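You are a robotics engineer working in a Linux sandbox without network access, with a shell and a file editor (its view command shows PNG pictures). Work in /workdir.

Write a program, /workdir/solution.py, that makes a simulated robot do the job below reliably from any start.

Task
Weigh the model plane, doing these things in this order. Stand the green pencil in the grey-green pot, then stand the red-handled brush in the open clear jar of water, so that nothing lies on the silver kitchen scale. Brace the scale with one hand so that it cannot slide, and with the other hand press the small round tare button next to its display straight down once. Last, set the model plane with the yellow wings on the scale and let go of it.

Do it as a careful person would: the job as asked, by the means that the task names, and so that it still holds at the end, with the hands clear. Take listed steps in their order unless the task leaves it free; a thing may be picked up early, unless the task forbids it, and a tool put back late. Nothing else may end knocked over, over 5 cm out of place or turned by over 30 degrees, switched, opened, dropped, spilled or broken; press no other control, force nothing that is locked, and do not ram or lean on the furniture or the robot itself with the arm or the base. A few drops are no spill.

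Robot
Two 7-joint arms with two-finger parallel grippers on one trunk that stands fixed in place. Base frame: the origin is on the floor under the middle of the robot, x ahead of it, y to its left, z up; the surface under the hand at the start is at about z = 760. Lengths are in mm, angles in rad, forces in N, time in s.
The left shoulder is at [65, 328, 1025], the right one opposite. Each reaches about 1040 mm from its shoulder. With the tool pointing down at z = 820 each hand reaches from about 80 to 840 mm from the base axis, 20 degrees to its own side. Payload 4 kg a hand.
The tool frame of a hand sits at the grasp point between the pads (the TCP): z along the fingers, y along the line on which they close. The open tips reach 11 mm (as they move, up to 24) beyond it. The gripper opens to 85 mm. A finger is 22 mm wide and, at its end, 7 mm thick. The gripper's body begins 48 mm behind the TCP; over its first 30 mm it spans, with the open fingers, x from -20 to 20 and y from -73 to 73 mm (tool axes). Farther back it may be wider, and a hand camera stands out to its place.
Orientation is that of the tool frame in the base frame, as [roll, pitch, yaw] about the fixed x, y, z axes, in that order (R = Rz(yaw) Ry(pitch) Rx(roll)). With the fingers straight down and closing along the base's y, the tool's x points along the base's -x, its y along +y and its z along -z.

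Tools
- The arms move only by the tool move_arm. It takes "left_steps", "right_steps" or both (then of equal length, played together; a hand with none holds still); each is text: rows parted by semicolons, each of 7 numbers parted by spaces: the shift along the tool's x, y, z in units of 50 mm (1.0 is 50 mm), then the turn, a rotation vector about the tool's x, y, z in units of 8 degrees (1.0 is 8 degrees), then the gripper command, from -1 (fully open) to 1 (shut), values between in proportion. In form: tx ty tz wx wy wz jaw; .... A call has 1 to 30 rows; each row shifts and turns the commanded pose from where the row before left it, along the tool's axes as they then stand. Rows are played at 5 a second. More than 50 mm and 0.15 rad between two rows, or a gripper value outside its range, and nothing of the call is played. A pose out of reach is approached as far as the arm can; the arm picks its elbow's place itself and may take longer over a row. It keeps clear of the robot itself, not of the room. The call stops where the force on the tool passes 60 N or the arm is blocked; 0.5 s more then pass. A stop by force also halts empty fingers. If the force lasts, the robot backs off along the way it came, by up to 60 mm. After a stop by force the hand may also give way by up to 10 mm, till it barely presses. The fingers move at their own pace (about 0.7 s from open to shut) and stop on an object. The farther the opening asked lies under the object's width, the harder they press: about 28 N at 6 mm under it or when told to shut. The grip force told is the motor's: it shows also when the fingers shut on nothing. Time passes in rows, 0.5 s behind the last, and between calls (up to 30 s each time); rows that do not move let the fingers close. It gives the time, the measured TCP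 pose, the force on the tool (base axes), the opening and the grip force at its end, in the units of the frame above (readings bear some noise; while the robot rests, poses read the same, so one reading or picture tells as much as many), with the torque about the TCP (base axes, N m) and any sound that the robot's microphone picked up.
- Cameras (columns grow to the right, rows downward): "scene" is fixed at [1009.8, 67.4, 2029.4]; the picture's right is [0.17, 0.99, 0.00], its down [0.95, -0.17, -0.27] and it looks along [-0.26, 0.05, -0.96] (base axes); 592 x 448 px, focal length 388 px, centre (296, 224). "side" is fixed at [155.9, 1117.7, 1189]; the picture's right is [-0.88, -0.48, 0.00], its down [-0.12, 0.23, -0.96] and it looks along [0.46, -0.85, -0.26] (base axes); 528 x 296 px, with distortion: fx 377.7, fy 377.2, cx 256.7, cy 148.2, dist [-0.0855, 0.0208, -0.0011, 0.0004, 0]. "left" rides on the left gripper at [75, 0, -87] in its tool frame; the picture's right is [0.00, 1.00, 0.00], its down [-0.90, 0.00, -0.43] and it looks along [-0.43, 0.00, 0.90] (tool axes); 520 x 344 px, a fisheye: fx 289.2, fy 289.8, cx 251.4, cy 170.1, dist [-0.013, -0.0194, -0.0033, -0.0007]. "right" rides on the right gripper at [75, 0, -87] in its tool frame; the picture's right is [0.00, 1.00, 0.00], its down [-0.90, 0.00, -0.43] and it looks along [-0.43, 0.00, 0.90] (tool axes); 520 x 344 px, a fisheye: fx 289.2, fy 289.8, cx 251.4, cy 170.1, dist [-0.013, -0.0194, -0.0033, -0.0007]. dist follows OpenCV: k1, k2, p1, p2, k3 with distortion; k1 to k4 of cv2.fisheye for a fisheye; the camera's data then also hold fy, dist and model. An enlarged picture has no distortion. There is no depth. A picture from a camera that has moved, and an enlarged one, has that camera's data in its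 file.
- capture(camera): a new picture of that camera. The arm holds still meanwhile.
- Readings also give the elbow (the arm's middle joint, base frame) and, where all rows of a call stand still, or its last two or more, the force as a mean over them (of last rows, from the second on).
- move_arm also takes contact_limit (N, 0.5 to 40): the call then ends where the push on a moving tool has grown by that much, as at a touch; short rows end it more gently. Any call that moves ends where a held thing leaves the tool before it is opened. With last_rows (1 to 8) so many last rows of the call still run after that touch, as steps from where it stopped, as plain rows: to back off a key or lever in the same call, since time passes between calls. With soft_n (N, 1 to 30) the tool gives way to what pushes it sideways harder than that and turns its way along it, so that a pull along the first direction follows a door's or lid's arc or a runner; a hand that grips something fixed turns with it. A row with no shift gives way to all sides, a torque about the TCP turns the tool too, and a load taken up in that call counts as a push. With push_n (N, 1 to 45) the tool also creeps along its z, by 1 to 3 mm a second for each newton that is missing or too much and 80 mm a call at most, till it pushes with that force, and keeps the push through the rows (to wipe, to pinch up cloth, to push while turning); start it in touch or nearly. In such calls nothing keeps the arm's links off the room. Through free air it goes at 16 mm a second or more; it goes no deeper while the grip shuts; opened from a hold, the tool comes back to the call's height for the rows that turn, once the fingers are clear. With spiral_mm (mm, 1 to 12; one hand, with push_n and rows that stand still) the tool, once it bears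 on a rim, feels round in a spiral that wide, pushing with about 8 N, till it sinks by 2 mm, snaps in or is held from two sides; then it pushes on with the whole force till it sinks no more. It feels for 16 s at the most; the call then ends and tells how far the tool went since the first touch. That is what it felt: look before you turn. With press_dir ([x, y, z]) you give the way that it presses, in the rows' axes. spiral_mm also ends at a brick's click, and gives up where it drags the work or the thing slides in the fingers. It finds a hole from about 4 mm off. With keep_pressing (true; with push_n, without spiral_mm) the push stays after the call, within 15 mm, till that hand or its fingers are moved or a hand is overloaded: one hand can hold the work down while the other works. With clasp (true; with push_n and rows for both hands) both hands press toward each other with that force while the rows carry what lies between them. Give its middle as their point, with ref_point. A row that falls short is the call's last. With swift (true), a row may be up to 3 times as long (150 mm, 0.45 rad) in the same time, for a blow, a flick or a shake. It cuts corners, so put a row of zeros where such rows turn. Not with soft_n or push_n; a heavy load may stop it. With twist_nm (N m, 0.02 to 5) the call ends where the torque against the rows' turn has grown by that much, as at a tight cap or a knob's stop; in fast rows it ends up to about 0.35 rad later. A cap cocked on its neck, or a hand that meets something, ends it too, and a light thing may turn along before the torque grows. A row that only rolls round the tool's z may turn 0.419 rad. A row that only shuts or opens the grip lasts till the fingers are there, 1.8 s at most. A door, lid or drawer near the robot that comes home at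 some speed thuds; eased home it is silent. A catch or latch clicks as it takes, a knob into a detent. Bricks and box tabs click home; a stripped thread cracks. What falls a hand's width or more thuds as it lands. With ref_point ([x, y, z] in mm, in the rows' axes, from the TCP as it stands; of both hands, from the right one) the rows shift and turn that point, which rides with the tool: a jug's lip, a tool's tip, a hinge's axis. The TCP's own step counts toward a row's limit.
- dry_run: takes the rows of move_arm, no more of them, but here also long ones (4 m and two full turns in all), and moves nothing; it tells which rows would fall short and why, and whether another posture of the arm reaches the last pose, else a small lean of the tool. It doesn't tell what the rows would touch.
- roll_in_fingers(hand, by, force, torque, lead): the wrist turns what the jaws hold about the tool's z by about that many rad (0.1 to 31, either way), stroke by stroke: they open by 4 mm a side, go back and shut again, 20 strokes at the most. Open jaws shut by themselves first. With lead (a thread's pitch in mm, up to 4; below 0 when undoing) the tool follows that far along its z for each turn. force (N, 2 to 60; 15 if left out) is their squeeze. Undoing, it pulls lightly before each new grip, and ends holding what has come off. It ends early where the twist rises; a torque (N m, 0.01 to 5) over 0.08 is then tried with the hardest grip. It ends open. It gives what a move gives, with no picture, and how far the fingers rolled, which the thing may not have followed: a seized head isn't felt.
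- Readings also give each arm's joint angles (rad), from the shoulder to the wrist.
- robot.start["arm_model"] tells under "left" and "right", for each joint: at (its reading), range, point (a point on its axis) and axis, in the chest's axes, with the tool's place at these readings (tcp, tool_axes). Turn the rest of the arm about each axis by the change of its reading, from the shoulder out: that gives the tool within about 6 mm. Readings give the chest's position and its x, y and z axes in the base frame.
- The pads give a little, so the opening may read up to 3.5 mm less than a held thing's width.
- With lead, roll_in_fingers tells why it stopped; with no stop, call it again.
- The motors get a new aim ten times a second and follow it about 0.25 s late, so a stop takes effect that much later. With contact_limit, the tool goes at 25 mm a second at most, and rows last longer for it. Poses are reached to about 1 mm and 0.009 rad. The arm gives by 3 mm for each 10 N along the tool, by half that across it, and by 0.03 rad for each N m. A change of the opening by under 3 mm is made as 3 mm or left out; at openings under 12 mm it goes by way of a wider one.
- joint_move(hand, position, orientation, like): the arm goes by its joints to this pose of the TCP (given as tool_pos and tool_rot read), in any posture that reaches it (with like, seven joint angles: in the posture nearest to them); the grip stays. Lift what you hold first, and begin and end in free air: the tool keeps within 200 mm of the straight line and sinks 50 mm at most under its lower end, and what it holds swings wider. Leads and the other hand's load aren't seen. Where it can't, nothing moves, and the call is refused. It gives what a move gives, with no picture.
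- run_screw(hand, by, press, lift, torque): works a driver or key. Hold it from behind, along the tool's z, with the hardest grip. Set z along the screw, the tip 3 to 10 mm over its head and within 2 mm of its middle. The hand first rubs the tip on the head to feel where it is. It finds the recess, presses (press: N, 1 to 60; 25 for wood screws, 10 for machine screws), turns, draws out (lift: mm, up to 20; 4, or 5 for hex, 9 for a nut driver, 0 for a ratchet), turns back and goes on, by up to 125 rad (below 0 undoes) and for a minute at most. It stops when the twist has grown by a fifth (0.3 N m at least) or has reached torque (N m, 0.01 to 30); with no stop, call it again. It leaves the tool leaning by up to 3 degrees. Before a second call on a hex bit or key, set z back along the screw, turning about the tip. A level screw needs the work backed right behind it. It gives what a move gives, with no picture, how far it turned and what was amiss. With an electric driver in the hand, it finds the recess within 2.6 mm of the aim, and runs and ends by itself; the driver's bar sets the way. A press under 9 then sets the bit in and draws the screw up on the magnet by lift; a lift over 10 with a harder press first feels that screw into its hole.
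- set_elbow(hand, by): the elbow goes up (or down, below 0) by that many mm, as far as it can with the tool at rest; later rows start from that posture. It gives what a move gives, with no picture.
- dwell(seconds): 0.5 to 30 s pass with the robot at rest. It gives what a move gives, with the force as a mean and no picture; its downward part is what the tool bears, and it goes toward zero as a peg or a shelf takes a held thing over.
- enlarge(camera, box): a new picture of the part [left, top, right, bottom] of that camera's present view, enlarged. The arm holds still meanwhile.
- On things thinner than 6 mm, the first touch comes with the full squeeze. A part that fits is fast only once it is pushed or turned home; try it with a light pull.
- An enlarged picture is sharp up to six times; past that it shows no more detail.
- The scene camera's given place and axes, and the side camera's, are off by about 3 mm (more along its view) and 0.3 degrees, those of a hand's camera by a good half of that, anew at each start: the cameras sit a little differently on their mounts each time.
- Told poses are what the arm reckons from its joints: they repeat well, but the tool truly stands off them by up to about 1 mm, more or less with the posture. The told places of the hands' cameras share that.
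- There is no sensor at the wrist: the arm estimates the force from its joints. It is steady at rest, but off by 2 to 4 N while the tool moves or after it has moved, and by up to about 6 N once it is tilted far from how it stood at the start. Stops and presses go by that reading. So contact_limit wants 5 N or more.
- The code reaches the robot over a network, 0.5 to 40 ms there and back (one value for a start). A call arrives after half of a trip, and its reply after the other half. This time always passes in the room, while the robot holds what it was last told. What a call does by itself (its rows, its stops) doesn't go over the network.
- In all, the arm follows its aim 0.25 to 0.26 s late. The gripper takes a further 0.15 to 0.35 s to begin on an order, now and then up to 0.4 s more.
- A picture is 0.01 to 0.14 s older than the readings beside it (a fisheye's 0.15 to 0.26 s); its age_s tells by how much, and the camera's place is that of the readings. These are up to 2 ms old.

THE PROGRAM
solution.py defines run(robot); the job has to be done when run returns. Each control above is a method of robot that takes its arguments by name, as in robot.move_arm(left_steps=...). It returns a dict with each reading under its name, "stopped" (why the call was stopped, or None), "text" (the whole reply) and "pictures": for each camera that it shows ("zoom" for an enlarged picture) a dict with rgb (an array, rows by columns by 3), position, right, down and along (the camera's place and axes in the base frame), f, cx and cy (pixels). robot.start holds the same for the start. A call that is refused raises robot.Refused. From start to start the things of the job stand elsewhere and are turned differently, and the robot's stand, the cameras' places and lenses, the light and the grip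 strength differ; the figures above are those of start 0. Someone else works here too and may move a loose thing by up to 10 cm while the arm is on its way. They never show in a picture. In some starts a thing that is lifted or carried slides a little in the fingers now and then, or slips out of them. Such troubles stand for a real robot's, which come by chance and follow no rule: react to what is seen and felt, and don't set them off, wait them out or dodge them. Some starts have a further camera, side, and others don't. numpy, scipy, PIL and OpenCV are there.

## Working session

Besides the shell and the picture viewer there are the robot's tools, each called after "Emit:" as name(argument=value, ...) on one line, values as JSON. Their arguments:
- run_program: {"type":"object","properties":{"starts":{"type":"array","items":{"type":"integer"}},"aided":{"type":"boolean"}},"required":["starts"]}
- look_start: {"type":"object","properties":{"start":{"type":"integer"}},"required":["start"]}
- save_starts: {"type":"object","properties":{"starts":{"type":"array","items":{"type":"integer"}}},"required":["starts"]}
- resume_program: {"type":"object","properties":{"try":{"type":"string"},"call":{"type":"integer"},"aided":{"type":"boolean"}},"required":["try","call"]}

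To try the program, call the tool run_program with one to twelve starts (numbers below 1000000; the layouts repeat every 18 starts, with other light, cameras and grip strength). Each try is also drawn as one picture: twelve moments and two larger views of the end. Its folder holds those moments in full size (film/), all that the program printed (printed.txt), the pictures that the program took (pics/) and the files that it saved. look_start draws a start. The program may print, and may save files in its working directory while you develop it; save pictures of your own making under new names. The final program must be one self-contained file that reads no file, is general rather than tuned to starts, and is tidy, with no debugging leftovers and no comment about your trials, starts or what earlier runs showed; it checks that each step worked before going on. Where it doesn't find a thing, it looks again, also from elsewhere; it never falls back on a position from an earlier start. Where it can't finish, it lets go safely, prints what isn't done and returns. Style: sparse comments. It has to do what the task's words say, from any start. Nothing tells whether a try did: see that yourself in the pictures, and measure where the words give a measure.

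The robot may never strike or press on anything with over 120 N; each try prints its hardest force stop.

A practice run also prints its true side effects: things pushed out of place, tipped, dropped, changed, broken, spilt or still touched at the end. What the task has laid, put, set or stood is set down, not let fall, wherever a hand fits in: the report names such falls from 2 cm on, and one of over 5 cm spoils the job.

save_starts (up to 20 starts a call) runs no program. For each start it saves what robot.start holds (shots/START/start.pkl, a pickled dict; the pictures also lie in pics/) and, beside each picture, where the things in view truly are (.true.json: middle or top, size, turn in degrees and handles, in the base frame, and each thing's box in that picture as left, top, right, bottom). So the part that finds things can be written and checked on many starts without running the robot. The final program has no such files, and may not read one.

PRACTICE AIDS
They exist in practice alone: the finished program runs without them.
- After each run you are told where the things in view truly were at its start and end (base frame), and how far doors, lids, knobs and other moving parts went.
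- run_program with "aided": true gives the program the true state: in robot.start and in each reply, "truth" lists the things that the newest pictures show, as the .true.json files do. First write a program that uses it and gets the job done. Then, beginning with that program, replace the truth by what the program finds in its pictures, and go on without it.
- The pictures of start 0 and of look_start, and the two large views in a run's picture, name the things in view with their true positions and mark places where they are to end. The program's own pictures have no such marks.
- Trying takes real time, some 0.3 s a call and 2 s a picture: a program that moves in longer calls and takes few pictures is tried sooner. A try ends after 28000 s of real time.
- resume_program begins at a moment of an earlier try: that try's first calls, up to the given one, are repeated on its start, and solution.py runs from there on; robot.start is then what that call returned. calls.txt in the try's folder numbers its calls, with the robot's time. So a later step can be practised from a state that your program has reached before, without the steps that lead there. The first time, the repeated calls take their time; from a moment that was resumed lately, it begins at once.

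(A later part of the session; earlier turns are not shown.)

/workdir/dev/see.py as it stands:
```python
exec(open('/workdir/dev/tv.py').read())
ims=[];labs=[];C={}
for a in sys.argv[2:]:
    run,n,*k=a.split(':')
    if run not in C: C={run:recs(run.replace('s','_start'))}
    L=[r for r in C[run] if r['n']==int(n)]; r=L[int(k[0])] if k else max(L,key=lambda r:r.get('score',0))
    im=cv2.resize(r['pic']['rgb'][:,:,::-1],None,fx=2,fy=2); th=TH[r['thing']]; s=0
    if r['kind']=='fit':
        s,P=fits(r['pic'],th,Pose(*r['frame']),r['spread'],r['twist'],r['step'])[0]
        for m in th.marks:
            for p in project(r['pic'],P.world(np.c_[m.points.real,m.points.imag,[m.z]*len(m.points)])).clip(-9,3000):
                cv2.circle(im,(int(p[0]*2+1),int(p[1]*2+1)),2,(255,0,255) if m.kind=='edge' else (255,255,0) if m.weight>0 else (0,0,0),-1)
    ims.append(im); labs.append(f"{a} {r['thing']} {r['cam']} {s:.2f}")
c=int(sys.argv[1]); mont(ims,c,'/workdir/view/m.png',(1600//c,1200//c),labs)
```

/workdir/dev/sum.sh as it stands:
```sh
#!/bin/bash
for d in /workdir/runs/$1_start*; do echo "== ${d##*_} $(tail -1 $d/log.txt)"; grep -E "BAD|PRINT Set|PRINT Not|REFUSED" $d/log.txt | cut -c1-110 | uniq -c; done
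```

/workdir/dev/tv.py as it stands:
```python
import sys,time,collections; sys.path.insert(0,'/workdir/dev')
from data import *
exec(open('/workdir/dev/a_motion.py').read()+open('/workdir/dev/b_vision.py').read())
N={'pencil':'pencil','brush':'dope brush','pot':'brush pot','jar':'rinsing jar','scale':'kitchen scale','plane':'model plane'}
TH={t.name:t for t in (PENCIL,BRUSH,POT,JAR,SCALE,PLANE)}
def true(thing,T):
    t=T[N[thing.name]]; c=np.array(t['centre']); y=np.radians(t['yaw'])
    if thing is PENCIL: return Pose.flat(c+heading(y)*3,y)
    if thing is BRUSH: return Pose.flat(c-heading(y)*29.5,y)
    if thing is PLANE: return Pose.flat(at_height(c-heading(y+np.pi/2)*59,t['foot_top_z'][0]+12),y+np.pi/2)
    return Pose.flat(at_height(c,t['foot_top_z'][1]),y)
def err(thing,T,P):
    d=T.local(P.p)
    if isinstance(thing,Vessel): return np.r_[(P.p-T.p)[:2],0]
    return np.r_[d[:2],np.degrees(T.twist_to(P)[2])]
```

Emit:
run_program(starts=[14,16,17,18,19,20,21,22,23,24,25,29], aided=true)

```text
start 14: the program ran to its end; ended at 261 s after 174 calls; force stops 0; side effects: none; picture: runs/013_start14/film.png
truly, at the start (base frame, mm): pencil middle [399.0, 265.0, 782.0], turned -64.0 degrees; brush pot middle [291.0, -296.0, 815.0], turned -58.0 degrees; model stand middle [1174.0, 382.0, 789.0], turned -161.0 degrees; dope brush middle [455.0, 298.0, 783.0], turned -64.0 degrees; rinsing jar middle [484.0, -350.0, 804.0], turned -4.0 degrees; kitchen scale middle [410.0, 270.0, 769.0], turned -64.0 degrees; kitchen scale tare button middle [365.0, 194.0, 779.0], slid to -0.0 (shut 0.0, open 2.0); model plane middle [754.0, 362.0, 793.0], turned -58.0 degrees; wing frame middle [630.0, -70.0, 762.0], turned -86.0 degrees
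truly, at the end (base frame, mm): pencil middle [283.0, -305.0, 841.0], turned 51.0 degrees; brush pot middle [291.0, -296.0, 815.0], turned -58.0 degrees; model stand middle [1174.0, 382.0, 789.0], turned -161.0 degrees; dope brush middle [486.0, -371.0, 846.0], turned 90.0 degrees; rinsing jar middle [484.0, -350.0, 804.0], turned -4.0 degrees; kitchen scale middle [410.0, 270.0, 769.0], turned -64.0 degrees; kitchen scale tare button middle [366.0, 194.0, 779.0], slid to -0.0 (shut 0.0, open 2.0); model plane middle [410.0, 303.0, 811.0], turned 21.0 degrees
truly, parts that move: kitchen scale tare button slides from 0 (shut) to 2 (open) mm: -0 at the start, -0 to 2 on the way, -0 at the end; water mister trigger turns from 0 (shut) to 20 (open) degrees: -0 at the start, -0 to -0 on the way, -0 at the end; dial turns from 0 (shut) to 355 (open) degrees: 0 at the start, 0 to 0 on the way, 0 at the end
Done: the plane lies on the tared scale.

start 16: the program ran to its end; ended at 262 s after 161 calls; force stops 0; side effects: none; picture: runs/013_start16/film.png
truly, at the start (base frame, mm): pencil middle [396.0, 177.0, 782.0], turned -82.0 degrees; brush pot middle [354.0, -150.0, 815.0], turned -178.0 degrees; model stand middle [1099.0, 254.0, 789.0], turned 42.0 degrees; dope brush middle [460.0, 191.0, 783.0], turned -82.0 degrees; rinsing jar middle [365.0, -326.0, 804.0], turned 43.0 degrees; kitchen scale middle [408.0, 179.0, 769.0], turned -82.0 degrees; kitchen scale tare button middle [342.0, 121.0, 779.0], slid to -0.0 (shut 0.0, open 2.0); model plane middle [754.0, 262.0, 793.0], turned -58.0 degrees; tissue scrap middle [605.0, 109.0, 780.0], its own corners [[578.0, 96.0, 793.0], [630.0, 113.0, 801.0], [629.0, 127.0, 768.0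], [579.0, 111.0, 761.0]], 41% lying open; wheel on a stick middle [607.0, 108.0, 776.0], turned 17.0 degrees; wheel middle [606.0, 153.0, 761.0], turned -70.0 degrees; rudder middle [605.0, 297.0, 761.0], turned -88.0 degrees; tissue square middle [611.0, 289.0, 761.0], its own corners [[574.0, 332.0, 760.0], [575.0, 247.0, 760.0], [649.0, 250.0, 760.0], [646.0, 327.0, 760.0]], 100% lying open; tissue scrap middle [614.0, 146.0, 762.0], its own corners [[603.0, 182.0, 762.0], [574.0, 149.0, 761.0], [631.0, 112.0, 760.0], [650.0, 142.0, 761.0]], 100% lying open; paste glass middle [607.0, 399.0, 788.0], turned -90.0 degrees
truly, at the end (base frame, mm): pencil middle [346.0, -159.0, 841.0], turned 41.0 degrees; brush pot middle [354.0, -150.0, 815.0], turned -178.0 degrees; model stand middle [1099.0, 254.0, 789.0], turned 42.0 degrees; dope brush middle [358.0, -346.0, 846.0], turned 77.0 degrees; rinsing jar middle [365.0, -326.0, 804.0], turned 43.0 degrees; kitchen scale middle [408.0, 179.0, 769.0], turned -82.0 degrees; kitchen scale tare button middle [342.0, 121.0, 779.0], slid to -0.0 (shut 0.0, open 2.0); model plane middle [419.0, 218.0, 811.0], turned 10.0 degrees
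truly, parts that move: kitchen scale tare button slides from 0 (shut) to 2 (open) mm: -0 at the start, -0 to 2 on the way, -0 at the end
Done: the plane lies on the tared scale.

start 17: the program ran to its end; ended at 265 s after 168 calls; force stops 0; side effects: none; picture: runs/013_start17/film.png
truly, at the start (base frame, mm): pencil middle [473.0, 213.0, 782.0], turned -89.0 degrees; brush pot middle [499.0, -260.0, 815.0], turned -63.0 degrees; model stand middle [1204.0, 352.0, 789.0], turned -96.0 degrees; dope brush middle [538.0, 219.0, 783.0], turned -89.0 degrees; rinsing jar middle [471.0, -380.0, 804.0], turned -56.0 degrees; kitchen scale middle [485.0, 213.0, 769.0], turned -89.0 degrees; kitchen scale tare button middle [413.0, 162.0, 779.0], slid to -0.0 (shut 0.0, open 2.0); model plane middle [804.0, 262.0, 793.0], turned -58.0 degrees; wing frame middle [680.0, -170.0, 762.0], turned -86.0 degrees
truly, at the end (base frame, mm): pencil middle [495.0, -271.0, 841.0], turned 71.0 degrees; brush pot middle [499.0, -260.0, 815.0], turned -63.0 degrees; model stand middle [1204.0, 352.0, 789.0], turned -96.0 degrees; dope brush middle [473.0, -401.0, 846.0], turned 90.0 degrees; rinsing jar middle [471.0, -380.0, 804.0], turned -56.0 degrees; kitchen scale middle [485.0, 213.0, 769.0], turned -89.0 degrees; kitchen scale tare button middle [413.0, 162.0, 779.0], slid to -0.0 (shut 0.0, open 2.0); model plane middle [534.0, 225.0, 811.0], turned -70.0 degrees
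truly, parts that move: kitchen scale tare button slides from 0 (shut) to 2 (open) mm: -0 at the start, -0 to 2 on the way, -0 at the end; water mister trigger turns from 0 (shut) to 20 (open) degrees: -0 at the start, -0 to -0 on the way, -0 at the end; dial turns from 0 (shut) to 355 (open) degrees: 0 at the start, 0 to 0 on the way, 0 at the end
Done: the plane lies on the tared scale.

start 18: the program ran to its end; ended at 307 s after 195 calls; force stops 0; side effects: none; picture: runs/013_start18/film.png
truly, at the start (base frame, mm): pencil middle [419.0, 213.0, 782.0], turned -63.0 degrees; brush pot middle [364.0, -4.0, 815.0], turned 45.0 degrees; model stand middle [1178.0, 428.0, 789.0], turned 66.0 degrees; dope brush middle [475.0, 248.0, 783.0], turned -63.0 degrees; rinsing jar middle [523.0, -120.0, 804.0], turned 104.0 degrees; kitchen scale middle [430.0, 219.0, 769.0], turned -63.0 degrees; kitchen scale tare button middle [387.0, 142.0, 779.0], slid to -0.0 (shut 0.0, open 2.0); model plane middle [804.0, 362.0, 793.0], turned -58.0 degrees; wing frame middle [680.0, -70.0, 762.0], turned -86.0 degrees; tissue scrap middle [655.0, 209.0, 780.0], its own corners [[628.0, 196.0, 793.0], [680.0, 213.0, 801.0], [679.0, 227.0, 768.0], [629.0, 211.0, 761.0]], 41% lying open; wheel on a stick middle [657.0, 208.0, 776.0], turned 17.0 degrees
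truly, at the end (base frame, mm): pencil middle [355.0, -12.0, 841.0], turned 61.0 degrees; brush pot middle [364.0, -4.0, 815.0], turned 45.0 degrees; model stand middle [1178.0, 428.0, 789.0], turned 66.0 degrees; dope brush middle [517.0, -140.0, 847.0], turned 75.0 degrees; rinsing jar middle [523.0, -120.0, 804.0], turned 104.0 degrees; kitchen scale middle [430.0, 219.0, 769.0], turned -63.0 degrees; kitchen scale tare button middle [387.0, 142.0, 779.0], slid to -0.0 (shut 0.0, open 2.0); model plane middle [448.0, 259.0, 811.0], turned -13.0 degrees
truly, parts that move: kitchen scale tare button slides from 0 (shut) to 2 (open) mm: -0 at the start, -0 to 2 on the way, -0 at the end; water mister trigger turns from 0 (shut) to 20 (open) degrees: -0 at the start, -0 to -0 on the way, -0 at the end; dial turns from 0 (shut) to 355 (open) degrees: 0 at the start, 0 to 0 on the way, 0 at the end
Setback: it slipped out of the fingers.
Done: the plane lies on the tared scale.

start 19: the program ran to its end; ended at 281 s after 168 calls; force stops 0; side effects: none; picture: runs/013_start19/film.png
truly, at the start (base frame, mm): pencil middle [469.0, 1.0, 782.0], turned -81.0 degrees; brush pot middle [568.0, -305.0, 815.0], turned -113.0 degrees; model stand middle [1188.0, 275.0, 789.0], turned -20.0 degrees; dope brush middle [533.0, 16.0, 783.0], turned -81.0 degrees; rinsing jar middle [380.0, -269.0, 804.0], turned -37.0 degrees; kitchen scale middle [481.0, 3.0, 769.0], turned -81.0 degrees; kitchen scale tare button middle [416.0, -57.0, 779.0], slid to -0.0 (shut 0.0, open 2.0); model plane middle [804.0, 362.0, 793.0], turned -58.0 degrees; tissue scrap middle [655.0, 209.0, 780.0], its own corners [[628.0, 196.0, 793.0], [680.0, 213.0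, 801.0], [679.0, 227.0, 768.0], [629.0, 211.0, 761.0]], 41% lying open; wheel on a stick middle [657.0, 208.0, 776.0], turned 17.0 degrees; cocktail stick middle [667.0, 179.0, 769.0], turned 17.0 degrees; wing tissue middle [670.0, -275.0, 760.0], its own corners [[638.0, -185.0, 760.0], [628.0, -360.0, 760.0], [702.0, -364.0, 760.0], [712.0, -189.0, 760.0]], 100% lying open
truly, at the end (base frame, mm): pencil middle [571.0, -316.0, 841.0], turned 104.0 degrees; brush pot middle [568.0, -305.0, 815.0], turned -113.0 degrees; model stand middle [1188.0, 275.0, 789.0], turned -20.0 degrees; dope brush middle [365.0, -283.0, 846.0], turned 47.0 degrees; rinsing jar middle [380.0, -269.0, 804.0], turned -37.0 degrees; kitchen scale middle [481.0, 3.0, 769.0], turned -81.0 degrees; kitchen scale tare button middle [416.0, -57.0, 779.0], slid to -0.0 (shut 0.0, open 2.0); model plane middle [515.0, 29.0, 811.0], turned -36.0 degrees
truly, parts that move: kitchen scale tare button slides from 0 (shut) to 2 (open) mm: -0 at the start, -0 to 2 on the way, -0 at the end; water mister trigger turns from 0 (shut) to 20 (open) degrees: -0 at the start, -0 to -0 on the way, -0 at the end; dial turns from 0 (shut) to 355 (open) degrees: 0 at the start, 0 to 0 on the way, 0 at the end
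Done: the plane lies on the tared scale.

start 20: the program ran to its end; ended at 285 s after 171 calls; force stops 0; side effects: none; picture: runs/013_start20/film.png
truly, at the start (base frame, mm): pencil middle [462.0, 173.0, 782.0], turned -45.0 degrees; brush pot middle [469.0, -336.0, 815.0], turned -141.0 degrees; model stand middle [1193.0, 270.0, 789.0], turned 143.0 degrees; dope brush middle [504.0, 223.0, 783.0], turned -45.0 degrees; rinsing jar middle [355.0, -277.0, 804.0], turned 99.0 degrees; kitchen scale middle [470.0, 182.0, 769.0], turned -45.0 degrees; kitchen scale tare button middle [453.0, 95.0, 779.0], slid to -0.0 (shut 0.0, open 2.0); model plane middle [804.0, 362.0, 793.0], turned -58.0 degrees; wing frame middle [680.0, -69.0, 762.0], turned -86.0 degrees; wing tissue middle [670.0, -275.0, 760.0], its own corners [[638.0, -185.0, 760.0], [628.0, -360.0, 760.0], [702.0, -364.0, 760.0], [712.0, -189.0, 760.0]], 100% lying open; tissue scrap middle [655.0, 209.0, 780.0], its own corners [[628.0, 196.0, 793.0], [680.0, 213.0, 801.0], [679.0, 227.0, 768.0], [629.0, 211.0, 761.0]], 41% lying open; wheel on a stick middle [657.0, 208.0, 776.0], turned 17.0 degrees; wheel middle [656.0, 253.0, 761.0], turned -70.0 degrees; cocktail stick middle [667.0, 179.0, 769.0], turned 17.0 degrees; tissue scrap middle [664.0, 246.0, 762.0], its own corners [[653.0, 282.0, 762.0], [624.0, 249.0, 761.0], [681.0, 212.0, 760.0], [700.0, 242.0, 761.0]], 100% lying open
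truly, at the end (base frame, mm): pencil middle [462.0, -346.0, 841.0], turned 72.0 degrees; brush pot middle [469.0, -336.0, 815.0], turned -141.0 degrees; model stand middle [1193.0, 270.0, 789.0], turned 143.0 degrees; dope brush middle [356.0, -297.0, 846.0], turned 89.0 degrees; rinsing jar middle [355.0, -277.0, 804.0], turned 99.0 degrees; kitchen scale middle [470.0, 182.0, 769.0], turned -45.0 degrees; kitchen scale tare button middle [453.0, 95.0, 779.0], slid to -0.0 (shut 0.0, open 2.0); model plane middle [488.0, 224.0, 811.0], turned -3.0 degrees
truly, parts that move: kitchen scale tare button slides from 0 (shut) to 2 (open) mm: -0 at the start, -0 to 2 on the way, -0 at the end; water mister trigger turns from 0 (shut) to 20 (open) degrees: -0 at the start, -0 to -0 on the way, -0 at the end
Done: the plane lies on the tared scale.

start 21: the program ran to its end; ended at 282 s after 171 calls; force stops 0; side effects: none; picture: runs/013_start21/film.png
truly, at the start (base frame, mm): pencil middle [420.0, 45.0, 782.0], turned -60.0 degrees; brush pot middle [524.0, -246.0, 815.0], turned -49.0 degrees; model stand middle [1152.0, 224.0, 789.0], turned 148.0 degrees; dope brush middle [473.0, 82.0, 783.0], turned -60.0 degrees; rinsing jar middle [466.0, -352.0, 804.0], turned 93.0 degrees; kitchen scale middle [430.0, 51.0, 769.0], turned -60.0 degrees; kitchen scale tare button middle [391.0, -28.0, 779.0], slid to -0.0 (shut 0.0, open 2.0); model plane middle [754.0, 362.0, 793.0], turned -58.0 degrees; wing tissue middle [620.0, -275.0, 760.0], its own corners [[588.0, -185.0, 760.0], [578.0, -360.0, 760.0], [652.0, -364.0, 760.0], [662.0, -189.0, 760.0]], 100% lying open
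truly, at the end (base frame, mm): pencil middle [530.0, -256.0, 841.0], turned 128.0 degrees; brush pot middle [524.0, -246.0, 815.0], turned -49.0 degrees; model stand middle [1152.0, 224.0, 789.0], turned 148.0 degrees; dope brush middle [483.0, -363.0, 846.0], turned 151.0 degrees; rinsing jar middle [466.0, -352.0, 804.0], turned 93.0 degrees; kitchen scale middle [430.0, 51.0, 769.0], turned -60.0 degrees; kitchen scale tare button middle [391.0, -28.0, 779.0], slid to -0.0 (shut 0.0, open 2.0); model plane middle [463.0, 82.0, 811.0], turned -36.0 degrees
truly, parts that move: kitchen scale tare button slides from 0 (shut) to 2 (open) mm: -0 at the start, -0 to 2 on the way, -0 at the end; water mister trigger turns from 0 (shut) to 20 (open) degrees: -0 at the start, -0 to -0 on the way, -0 at the end; dial turns from 0 (shut) to 355 (open) degrees: 0 at the start, 0 to 0 on the way, 0 at the end
Done: the plane lies on the tared scale.

start 22: the program ran to its end; ended at 259 s after 166 calls; force stops 0; side effects: none; picture: runs/013_start22/film.png
truly, at the start (base frame, mm): pencil middle [411.0, 96.0, 782.0], turned -99.0 degrees; brush pot middle [400.0, -466.0, 815.0], turned 102.0 degrees; model stand middle [1106.0, 397.0, 789.0], turned -25.0 degrees; dope brush middle [476.0, 90.0, 783.0], turned -99.0 degrees; rinsing jar middle [314.0, -203.0, 804.0], turned -162.0 degrees; kitchen scale middle [423.0, 94.0, 769.0], turned -99.0 degrees; kitchen scale tare button middle [342.0, 58.0, 779.0], slid to -0.0 (shut 0.0, open 2.0); model plane middle [754.0, 262.0, 793.0], turned -58.0 degrees; tissue scrap middle [605.0, 109.0, 780.0], its own corners [[578.0, 96.0, 793.0], [630.0, 113.0, 801.0], [629.0, 127.0, 768.0],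 [579.0, 111.0, 761.0]], 41% lying open; wheel on a stick middle [607.0, 108.0, 776.0], turned 17.0 degrees; wheel middle [606.0, 153.0, 761.0], turned -70.0 degrees; tissue scrap middle [614.0, 146.0, 762.0], its own corners [[603.0, 182.0, 762.0], [574.0, 149.0, 761.0], [631.0, 112.0, 760.0], [650.0, 142.0, 761.0]], 100% lying open; tissue square middle [611.0, 289.0, 761.0], its own corners [[574.0, 332.0, 760.0], [575.0, 247.0, 760.0], [649.0, 250.0, 760.0], [646.0, 327.0, 760.0]], 100% lying open; rudder middle [605.0, 298.0, 761.0], turned -88.0 degrees
truly, at the end (base frame, mm): pencil middle [395.0, -478.0, 841.0], turned 85.0 degrees; brush pot middle [400.0, -466.0, 815.0], turned 102.0 degrees; model stand middle [1106.0, 397.0, 789.0], turned -25.0 degrees; dope brush middle [299.0, -218.0, 847.0], turned 44.0 degrees; rinsing jar middle [314.0, -203.0, 804.0], turned -162.0 degrees; kitchen scale middle [423.0, 94.0, 769.0], turned -99.0 degrees; kitchen scale tare button middle [342.0, 58.0, 779.0], slid to -0.0 (shut 0.0, open 2.0); model plane middle [444.0, 119.0, 811.0], turned -14.0 degrees
truly, parts that move: kitchen scale tare button slides from 0 (shut) to 2 (open) mm: -0 at the start, -0 to 2 on the way, -0 at the end
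Done: the plane lies on the tared scale.

start 23: the program ran to its end; ended at 321 s after 199 calls; force stops 0; side effects: none; picture: runs/013_start23/film.png
truly, at the start (base frame, mm): pencil middle [443.0, 176.0, 782.0], turned -89.0 degrees; brush pot middle [585.0, -374.0, 815.0], turned -6.0 degrees; model stand middle [1188.0, 404.0, 789.0], turned 48.0 degrees; dope brush middle [508.0, 182.0, 783.0], turned -89.0 degrees; rinsing jar middle [403.0, -380.0, 804.0], turned 17.0 degrees; kitchen scale middle [455.0, 176.0, 769.0], turned -89.0 degrees; kitchen scale tare button middle [382.0, 126.0, 779.0], slid to -0.0 (shut 0.0, open 2.0); model plane middle [804.0, 312.0, 793.0], turned -58.0 degrees; tissue scrap middle [655.0, 159.0, 780.0], its own corners [[628.0, 146.0, 793.0], [680.0, 163.0, 801.0], [679.0, 177.0, 768.0], [629.0, 161.0, 761.0]], 41% lying open; wheel on a stick middle [657.0, 158.0, 776.0], turned 17.0 degrees; wheel middle [656.0, 203.0, 761.0], turned -70.0 degrees; tissue scrap middle [664.0, 196.0, 762.0], its own corners [[653.0, 232.0, 762.0], [624.0, 199.0, 761.0], [681.0, 162.0, 760.0], [700.0, 192.0, 761.0]], 100% lying open
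truly, at the end (base frame, mm): pencil middle [585.0, -386.0, 841.0], turned 96.0 degrees; brush pot middle [585.0, -374.0, 815.0], turned -6.0 degrees; model stand middle [1188.0, 404.0, 789.0], turned 48.0 degrees; dope brush middle [396.0, -400.0, 846.0], turned 75.0 degrees; rinsing jar middle [403.0, -380.0, 804.0], turned 17.0 degrees; kitchen scale middle [455.0, 176.0, 769.0], turned -89.0 degrees; kitchen scale tare button middle [382.0, 126.0, 779.0], slid to -0.0 (shut 0.0, open 2.0); model plane middle [479.0, 210.0, 811.0], turned -12.0 degrees
truly, parts that move: kitchen scale tare button slides from 0 (shut) to 2 (open) mm: -0 at the start, -0 to 2 on the way, -0 at the end; dial turns from 0 (shut) to 355 (open) degrees: 0 at the start, 0 to 0 on the way, 0 at the end
Setback: it slipped out of the fingers.
Done: the plane lies on the tared scale.

start 24: the program ran to its end; ended at 275 s after 165 calls; force stops 0; side effects: none; picture: runs/013_start24/film.png
truly, at the start (base frame, mm): pencil middle [363.0, 29.0, 782.0], turned -100.0 degrees; brush pot middle [494.0, -250.0, 815.0], turned 91.0 degrees; model stand middle [1133.0, 385.0, 789.0], turned 109.0 degrees; dope brush middle [428.0, 23.0, 783.0], turned -100.0 degrees; rinsing jar middle [536.0, -144.0, 804.0], turned 168.0 degrees; kitchen scale middle [375.0, 27.0, 769.0], turned -100.0 degrees; kitchen scale tare button middle [294.0, -8.0, 779.0], slid to -0.0 (shut 0.0, open 2.0); model plane middle [754.0, 312.0, 793.0], turned -58.0 degrees; tissue scrap middle [605.0, 159.0, 780.0], its own corners [[578.0, 146.0, 793.0], [630.0, 163.0, 801.0], [629.0, 177.0, 768.0], [579.0, 161.0, 761.0]], 41% lying open; wheel on a stick middle [607.0, 158.0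, 776.0], turned 17.0 degrees; wheel middle [606.0, 203.0, 761.0], turned -70.0 degrees; tissue scrap middle [614.0, 196.0, 762.0], its own corners [[603.0, 232.0, 762.0], [574.0, 199.0, 761.0], [631.0, 162.0, 760.0], [650.0, 192.0, 761.0]], 100% lying open; tissue square middle [611.0, 339.0, 761.0], its own corners [[574.0, 382.0, 760.0], [575.0, 297.0, 760.0], [649.0, 300.0, 760.0], [646.0, 377.0, 760.0]], 100% lying open; rudder middle [605.0, 347.0, 761.0], turned -88.0 degrees
truly, at the end (base frame, mm): pencil middle [487.0, -259.0, 841.0], turned 62.0 degrees; brush pot middle [494.0, -250.0, 815.0], turned 91.0 degrees; model stand middle [1133.0, 385.0, 789.0], turned 109.0 degrees; dope brush middle [531.0, -164.0, 846.0], turned 75.0 degrees; rinsing jar middle [536.0, -144.0, 804.0], turned 168.0 degrees; kitchen scale middle [375.0, 27.0, 769.0], turned -100.0 degrees; kitchen scale tare button middle [294.0, -8.0, 779.0], slid to -0.0 (shut 0.0, open 2.0); model plane middle [400.0, 63.0, 811.0], turned -13.0 degrees
truly, parts that move: kitchen scale tare button slides from 0 (shut) to 2 (open) mm: -0 at the start, -0 to 2 on the way, -0 at the end; dial turns from 0 (shut) to 355 (open) degrees: 0 at the start, 0 to 0 on the way, 0 at the end
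Done: the plane lies on the tared scale.

start 25: the program ran to its end; ended at 288 s after 170 calls; force stops 0; side effects: none; picture: runs/013_start25/film.png
truly, at the start (base frame, mm): pencil middle [536.0, -45.0, 782.0], turned -92.0 degrees; brush pot middle [507.0, -442.0, 815.0], turned 140.0 degrees; model stand middle [1118.0, 318.0, 789.0], turned -178.0 degrees; dope brush middle [601.0, -42.0, 783.0], turned -92.0 degrees; rinsing jar middle [580.0, -214.0, 804.0], turned 137.0 degrees; kitchen scale middle [548.0, -45.0, 769.0], turned -92.0 degrees; kitchen scale tare button middle [473.0, -91.0, 779.0], slid to -0.0 (shut 0.0, open 2.0); model plane middle [854.0, 262.0, 793.0], turned -58.0 degrees; wing tissue middle [720.0, -375.0, 760.0], its own corners [[688.0, -285.0, 760.0], [678.0, -460.0, 760.0], [752.0, -464.0, 760.0], [762.0, -289.0, 760.0]], 100% lying open; wing frame middle [730.0, -170.0, 762.0], turned -86.0 degrees
truly, at the end (base frame, mm): pencil middle [507.0, -454.0, 841.0], turned 85.0 degrees; brush pot middle [507.0, -442.0, 815.0], turned 140.0 degrees; model stand middle [1118.0, 318.0, 789.0], turned -178.0 degrees; dope brush middle [580.0, -235.0, 847.0], turned 90.0 degrees; rinsing jar middle [580.0, -214.0, 804.0], turned 137.0 degrees; kitchen scale middle [548.0, -45.0, 769.0], turned -92.0 degrees; kitchen scale tare button middle [473.0, -91.0, 779.0], slid to -0.0 (shut 0.0, open 2.0); model plane middle [592.0, -60.0, 811.0], turned -116.0 degrees
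truly, parts that move: kitchen scale tare button slides from 0 (shut) to 2 (open) mm: -0 at the start, -0 to 2 on the way, -0 at the end; water mister trigger turns from 0 (shut) to 20 (open) degrees: -0 at the start, -0 to -0 on the way, -0 at the end; dial turns from 0 (shut) to 355 (open) degrees: 0 at the start, 0 to 0 on the way, 0 at the end
Done: the plane lies on the tared scale.

start 29: the program ran to its end; ended at 262 s after 156 calls; force stops 0; side effects: none; picture: runs/013_start29/film.png
truly, at the start (base frame, mm): pencil middle [480.0, 264.0, 782.0], turned -64.0 degrees; brush pot middle [597.0, -120.0, 815.0], turned -92.0 degrees; model stand middle [1177.0, 390.0, 789.0], turned -82.0 degrees; dope brush middle [537.0, 296.0, 783.0], turned -64.0 degrees; rinsing jar middle [443.0, -150.0, 804.0], turned 57.0 degrees; kitchen scale middle [491.0, 269.0, 769.0], turned -64.0 degrees; kitchen scale tare button middle [445.0, 193.0, 779.0], slid to -0.0 (shut 0.0, open 2.0); model plane middle [854.0, 312.0, 793.0], turned -58.0 degrees; paste glass middle [707.0, 449.0, 788.0], turned -90.0 degrees; rudder middle [705.0, 347.0, 761.0], turned -88.0 degrees; paste brush middle [734.0, 570.0, 799.0], turned -101.0 degrees; tissue square middle [711.0, 339.0, 761.0], its own corners [[674.0, 382.0, 760.0], [675.0, 297.0, 760.0], [749.0, 300.0, 760.0], [746.0, 377.0, 760.0]], 100% lying open
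truly, at the end (base frame, mm): pencil middle [609.0, -118.0, 841.0], turned 177.0 degrees; brush pot middle [597.0, -120.0, 815.0], turned -92.0 degrees; model stand middle [1177.0, 390.0, 789.0], turned -82.0 degrees; dope brush middle [439.0, -170.0, 846.0], turned 75.0 degrees; rinsing jar middle [443.0, -150.0, 804.0], turned 57.0 degrees; kitchen scale middle [491.0, 269.0, 769.0], turned -64.0 degrees; kitchen scale tare button middle [445.0, 193.0, 779.0], slid to -0.0 (shut 0.0, open 2.0); model plane middle [505.0, 308.0, 811.0], turned -1.0 degrees
truly, parts that move: kitchen scale tare button slides from 0 (shut) to 2 (open) mm: -0 at the start, -0 to 2 on the way, -0 at the end; dial turns from 0 (shut) to 355 (open) degrees: 0 at the start, 0 to 0 on the way, 0 at the end
Done: the plane lies on the tared scale.
```

```bash
cd /workdir; export OMP_NUM_THREADS=1 OPENBLAS_NUM_THREADS=1; dev/sum.sh 013; for s in 18 23; do grep -B6 -A2 "PRINT Set" runs/013_start$s/log.txt | cut -c1-200; done; grep -h inhand runs/013_*/log.txt | awk '{gsub(/[][,]/,""); if ($4>7||$4<-7||$5>5||$5<-5||$6>3||$6<-3) print}'; grep -h "contact_limit" runs/013_*/log.txt | grep -v "   $" | cut -c1-200; python dev/replay.py '013*' 1
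```

```text
== start14 real 471 cpu 46
== start16 real 441 cpu 45
      1 REFUSED joint_move {'hand': 'left', 'position': [338.146473647805, -167.25832611065857, 1097.6767697886428], '
== start17 real 459 cpu 49
      1 REFUSED joint_move {'hand': 'left', 'position': [497.1231817224686, -276.09565577420153, 1097.8395720077815], 
== start18 real 492 cpu 51
      1 PRINT Setback: it slipped out of the fingers.
== start19 real 474 cpu 53
      1 REFUSED joint_move {'hand': 'left', 'position': [355.34073113752413, -282.7700418923567, 1081.8507460496905], 
== start20 real 483 cpu 60
      1 REFUSED joint_move {'hand': 'left', 'position': [459.1769064710279, -356.8566121035184, 1092.421285949426], 'o
      3     BAD jar right [-10.0, 4.0, 0.0] 0
== start21 real 487 cpu 59
== start22 real 484 cpu 50
== start23 real 500 cpu 53
      1 PRINT Setback: it slipped out of the fingers.
== start24 real 433 cpu 48
      1     BAD pencil left [8.0, 3.0, -0.0] 0.0
      1     BAD pencil left [9.0, 3.0, -0.0] 0.0
      1 REFUSED joint_move {'hand': 'left', 'position': [529.7451491384938, -174.57429916823673, 1081.8656767694256], 
== start25 real 476 cpu 58
      1 REFUSED joint_move {'hand': 'left', 'position': [581.2275130834339, -243.61832400415813, 1081.5785510266096], 
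== start29 real 417 cpu 47
23 43.2 move_arm left  [395.5, 262.3, 803.6] F [-0.9, 0.8, 4.1] op 30.4 0.9   
24 44.3 move_arm left  [395.6, 262.3, 803.6] F [-1.1, 0.8, 10.2] op 30.4 1.0   
25 45.2 move_arm left  [394.9, 262.2, 804.9] F [-0.1, 1.0, -0.2] op 30.4 0.0   
26 46.8 move_arm left  [394.9, 262.2, 804.9] F [-0.1, 1.0, -0.2] op 7.6 40.4   
27 47.9 move_arm left  [394.8, 261.7, 876.2] F [-0.7, 0.5, -1.1] op 0.0 29.8  stopped in row 4 (left hand): the held thing left the tool; the commanded pose is now the measured one ['stopped in row 4 
      truth pencil [421.0, 216.0, 782.0] -62.0 2
PRINT Setback: it slipped out of the fingers.
28 49.4 move_arm left  [394.8, 261.7, 876.1] F [-1.1, 0.7, -0.4] op 30.0 0.0   
29 53.6 joint_move left  [152.0, 652.7, 1093.9] F [0.1, 0.1, -0.9] op 30.0 0.0 [-1.2, 0.1, 0.1, 1.6, -0.0, 1.5, 0.5]  
65 109.7 move_arm left  [508.7, 235.6, 803.6] F [0.0, -0.7, 4.2] op 30.0 0.3   
66 110.8 move_arm left  [508.8, 235.6, 803.5] F [-1.0, -0.4, 8.2] op 30.0 0.0   
67 111.7 move_arm left  [508.5, 235.7, 804.8] F [0.0, -1.2, 0.9] op 30.0 0.0   
68 113.3 move_arm left  [508.5, 235.7, 804.9] F [0.1, -1.2, 1.0] op 7.9 25.0   
69 114.9 move_arm left  [508.9, 235.5, 904.5] F [0.6, -1.8, -0.5] op 0.0 20.7  stopped in row 5 (left hand): the held thing left the tool; the commanded pose is now the measured one ['stopped in row 5
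      truth dope brush [509.0, 203.0, 783.0] -88.0 1
PRINT Setback: it slipped out of the fingers.
70 116.4 move_arm left  [509.0, 235.6, 904.5] F [0.6, -1.7, -0.3] op 30.0 0.1   
71 120.7 joint_move left  [152.4, 652.5, 1094.4] F [1.3, -1.5, -0.6] op 30.0 0.1 [-1.3, 0.1, 0.0, 1.6, -0.0, 1.5, -0.1]  
    inhand pencil change 2.0 7.0 2 err -2.0 -3.0 -3.0
    inhand brush change 9.0 -0.0 1 err 1.0 0.0 -7.0
    inhand brush change 8.0 1.0 1 err -0.0 -1.0 -4.0
    inhand brush change -0.0 7.0 1 err -0.0 -7.0 -5.0
    inhand pencil change 9.0 2.0 0 err -0.0 0.0 -10.0
    inhand brush change 8.0 2.0 1 err -1.0 -1.0 -6.0
brush hand pos 26 low 0.76@013s22:60 0.76@013s18:91 med 0.82 bias [ 2.4  0.4 -0.1] sd [2.5 1.3 0.6] worst [ 6.7  1.8 -0.2] 0.77@013s23:93
brush inhand pos 25 low 0.73@013s24:72 0.73@013s24:69 med 0.77 bias [3.5 1.4 0. ] sd [1.9 2.8 0. ] worst [3.  8.6 0. ] 0.77@013s20:73
    brush scene flip 13 high 0.72@013s29:50 0.71@013s20:57 0.71@013s17:54
brush scene pos 13 low 0.81@013s23:90 0.81@013s23:57 med 0.86 bias [-3.  -3.8  0. ] sd [6.2 4.8 0.9] worst [-8.1 -9.5  1.1] 0.81@013s23:90
jar hand pos 26 low 0.46@013s21:76 0.47@013s16:73 med 0.57 bias [2. 0. 0.] sd [2.8 3.4 0. ] worst [ -2. -10.   0.] 0.51@013s20:75
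    jar scene neg 18 high 0.31@013s25:84 0.30@013s25:84 0.30@013s17:6
jar scene pos 76 low 0.26@013s21:85 0.26@013s21:85 med 0.62 bias [-3.  3.  0.] sd [7.  7.5 0. ] worst [ 6. 21.  0.] 0.30@013s21:86
pencil hand pos 25 low 0.78@013s21:19 0.78@013s23:22 med 0.84 bias [2.4 1.4 0.1] sd [2.5 1.1 0.3] worst [8.5 3.1 0. ] 0.82@013s24:17
pencil inhand pos 24 low 0.62@013s19:32 0.67@013s19:29 med 0.79 bias [3.9 0.8 0. ] sd [2.3 2.4 0. ] worst [10.  3.  0.] 0.80@013s22:30
    pencil scene flip 13 high 0.84@013s29:11 0.82@013s14:15 0.82@013s22:13
pencil scene pos 13 low 0.83@013s18:45 0.84@013s22:13 med 0.87 bias [-2.2 -3.5  0. ] sd [5.8 4.4 0.3] worst [-5.1 -9.9  0.4] 0.84@013s23:16
plane hand pos 24 low 0.60@013s17:140 0.61@013s19:139 med 0.65 bias [ 0.2 -0.3 -0.6] sd [1.5 2.  0.3] worst [ 2.9  3.4 -0.1] 0.62@013s22:138
    plane scene flip 24 high 0.56@013s29:156 0.55@013s21:135 0.54@013s17:131
plane scene pos 24 low 0.57@013s29:120 0.63@013s25:132 med 0.71 bias [ 0.9  0.5 -0.3] sd [4.1 5.2 0.4] worst [5.8 7.7 0.1] 0.66@013s23:199
pot hand pos 24 low 0.45@013s24:33 0.50@013s19:31 med 0.60 bias [0.5 1.  0. ] sd [2.3 2.  0. ] worst [-2.  5.  0.] 0.57@013s18:60
    pot scene neg 34 high 0.38@013s14:6 0.38@013s14:6 0.35@013s18:6
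pot scene pos 46 low 0.28@013s22:43 0.28@013s22:43 med 0.64 bias [2. 2. 0.] sd [8.5 5.3 0. ] worst [20. 15.  0.] 0.28@013s22:89
scale hand pos 59 low 0.38@013s25:103 0.44@013s17:102 med 0.60 bias [ 0.8 -0.6  0.2] sd [2.6 1.6 0.6] worst [ 6.5  0.2 -0.7] 0.61@013s24:98
    scale scene flip 24 high 0.57@013s19:95 0.56@013s19:50 0.56@013s21:10
scale scene pos 37 low 0.40@013s22:164 0.50@013s14:172 med 0.68 bias [-1.4  0.9  0. ] sd [4.8 4.  0.4] worst [-7.1 -5.9  0.3] 0.64@013s23:14
```

```bash
cd /workdir; export OMP_NUM_THREADS=1 OPENBLAS_NUM_THREADS=1; awk '/^83 /,/^87 /' runs/013_start21/log.txt | cut -c1-120;  awk '/^41 /,/^44 /' runs/013_start22/log.txt | cut -c1-120; python dev/see.py 4 013s20:75 013s20:73 013s21:76 013s14:6 013s25:103 013s22:164 013s24:98 013s24:33
```

```text
83 enlarge scene [310, 76, 408, 151]
    fit jar 30 [0.4, 0.26, 0.24] [467.0, -347.0, 848.0]
84 enlarge scene [309, 78, 408, 153]
    fit jar 10 [0.5] [468.0, -351.0, 848.0]
    fit jar 10 [0.5] [468.0, -351.0, 848.0]
85 enlarge scene [311, 73, 410, 147]
    fit jar 10 [0.26] [464.0, -368.0, 848.0]
    fit jar 10 [0.26] [464.0, -368.0, 848.0]
86 enlarge scene [307, 82, 406, 156]
    fit jar 10 [0.3] [472.0, -331.0, 848.0]
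    fit jar 10 [0.3] [472.0, -331.0, 848.0]
    err jar scene [1.0, -2.0, 0.0] 0
87 enlarge scene [311, 72, 409, 147]
41 enlarge scene [95, 220, 194, 295]
    fit pot 30 [0.55, 0.35, 0.26] [397.0, -463.0, 870.0]
42 enlarge scene [96, 220, 194, 295]
    fit pot 10 [0.6] [396.0, -464.0, 870.0]
    fit pot 10 [0.6] [396.0, -464.0, 870.0]
43 enlarge scene [101, 225, 200, 300]
    fit pot 10 [0.28] [415.0, -454.0, 870.0]
    fit pot 10 [0.28] [415.0, -454.0, 870.0]
    err pot scene [3.0, 3.0, 0.0] 0
44 enlarge scene [92, 218, 190, 292]
```

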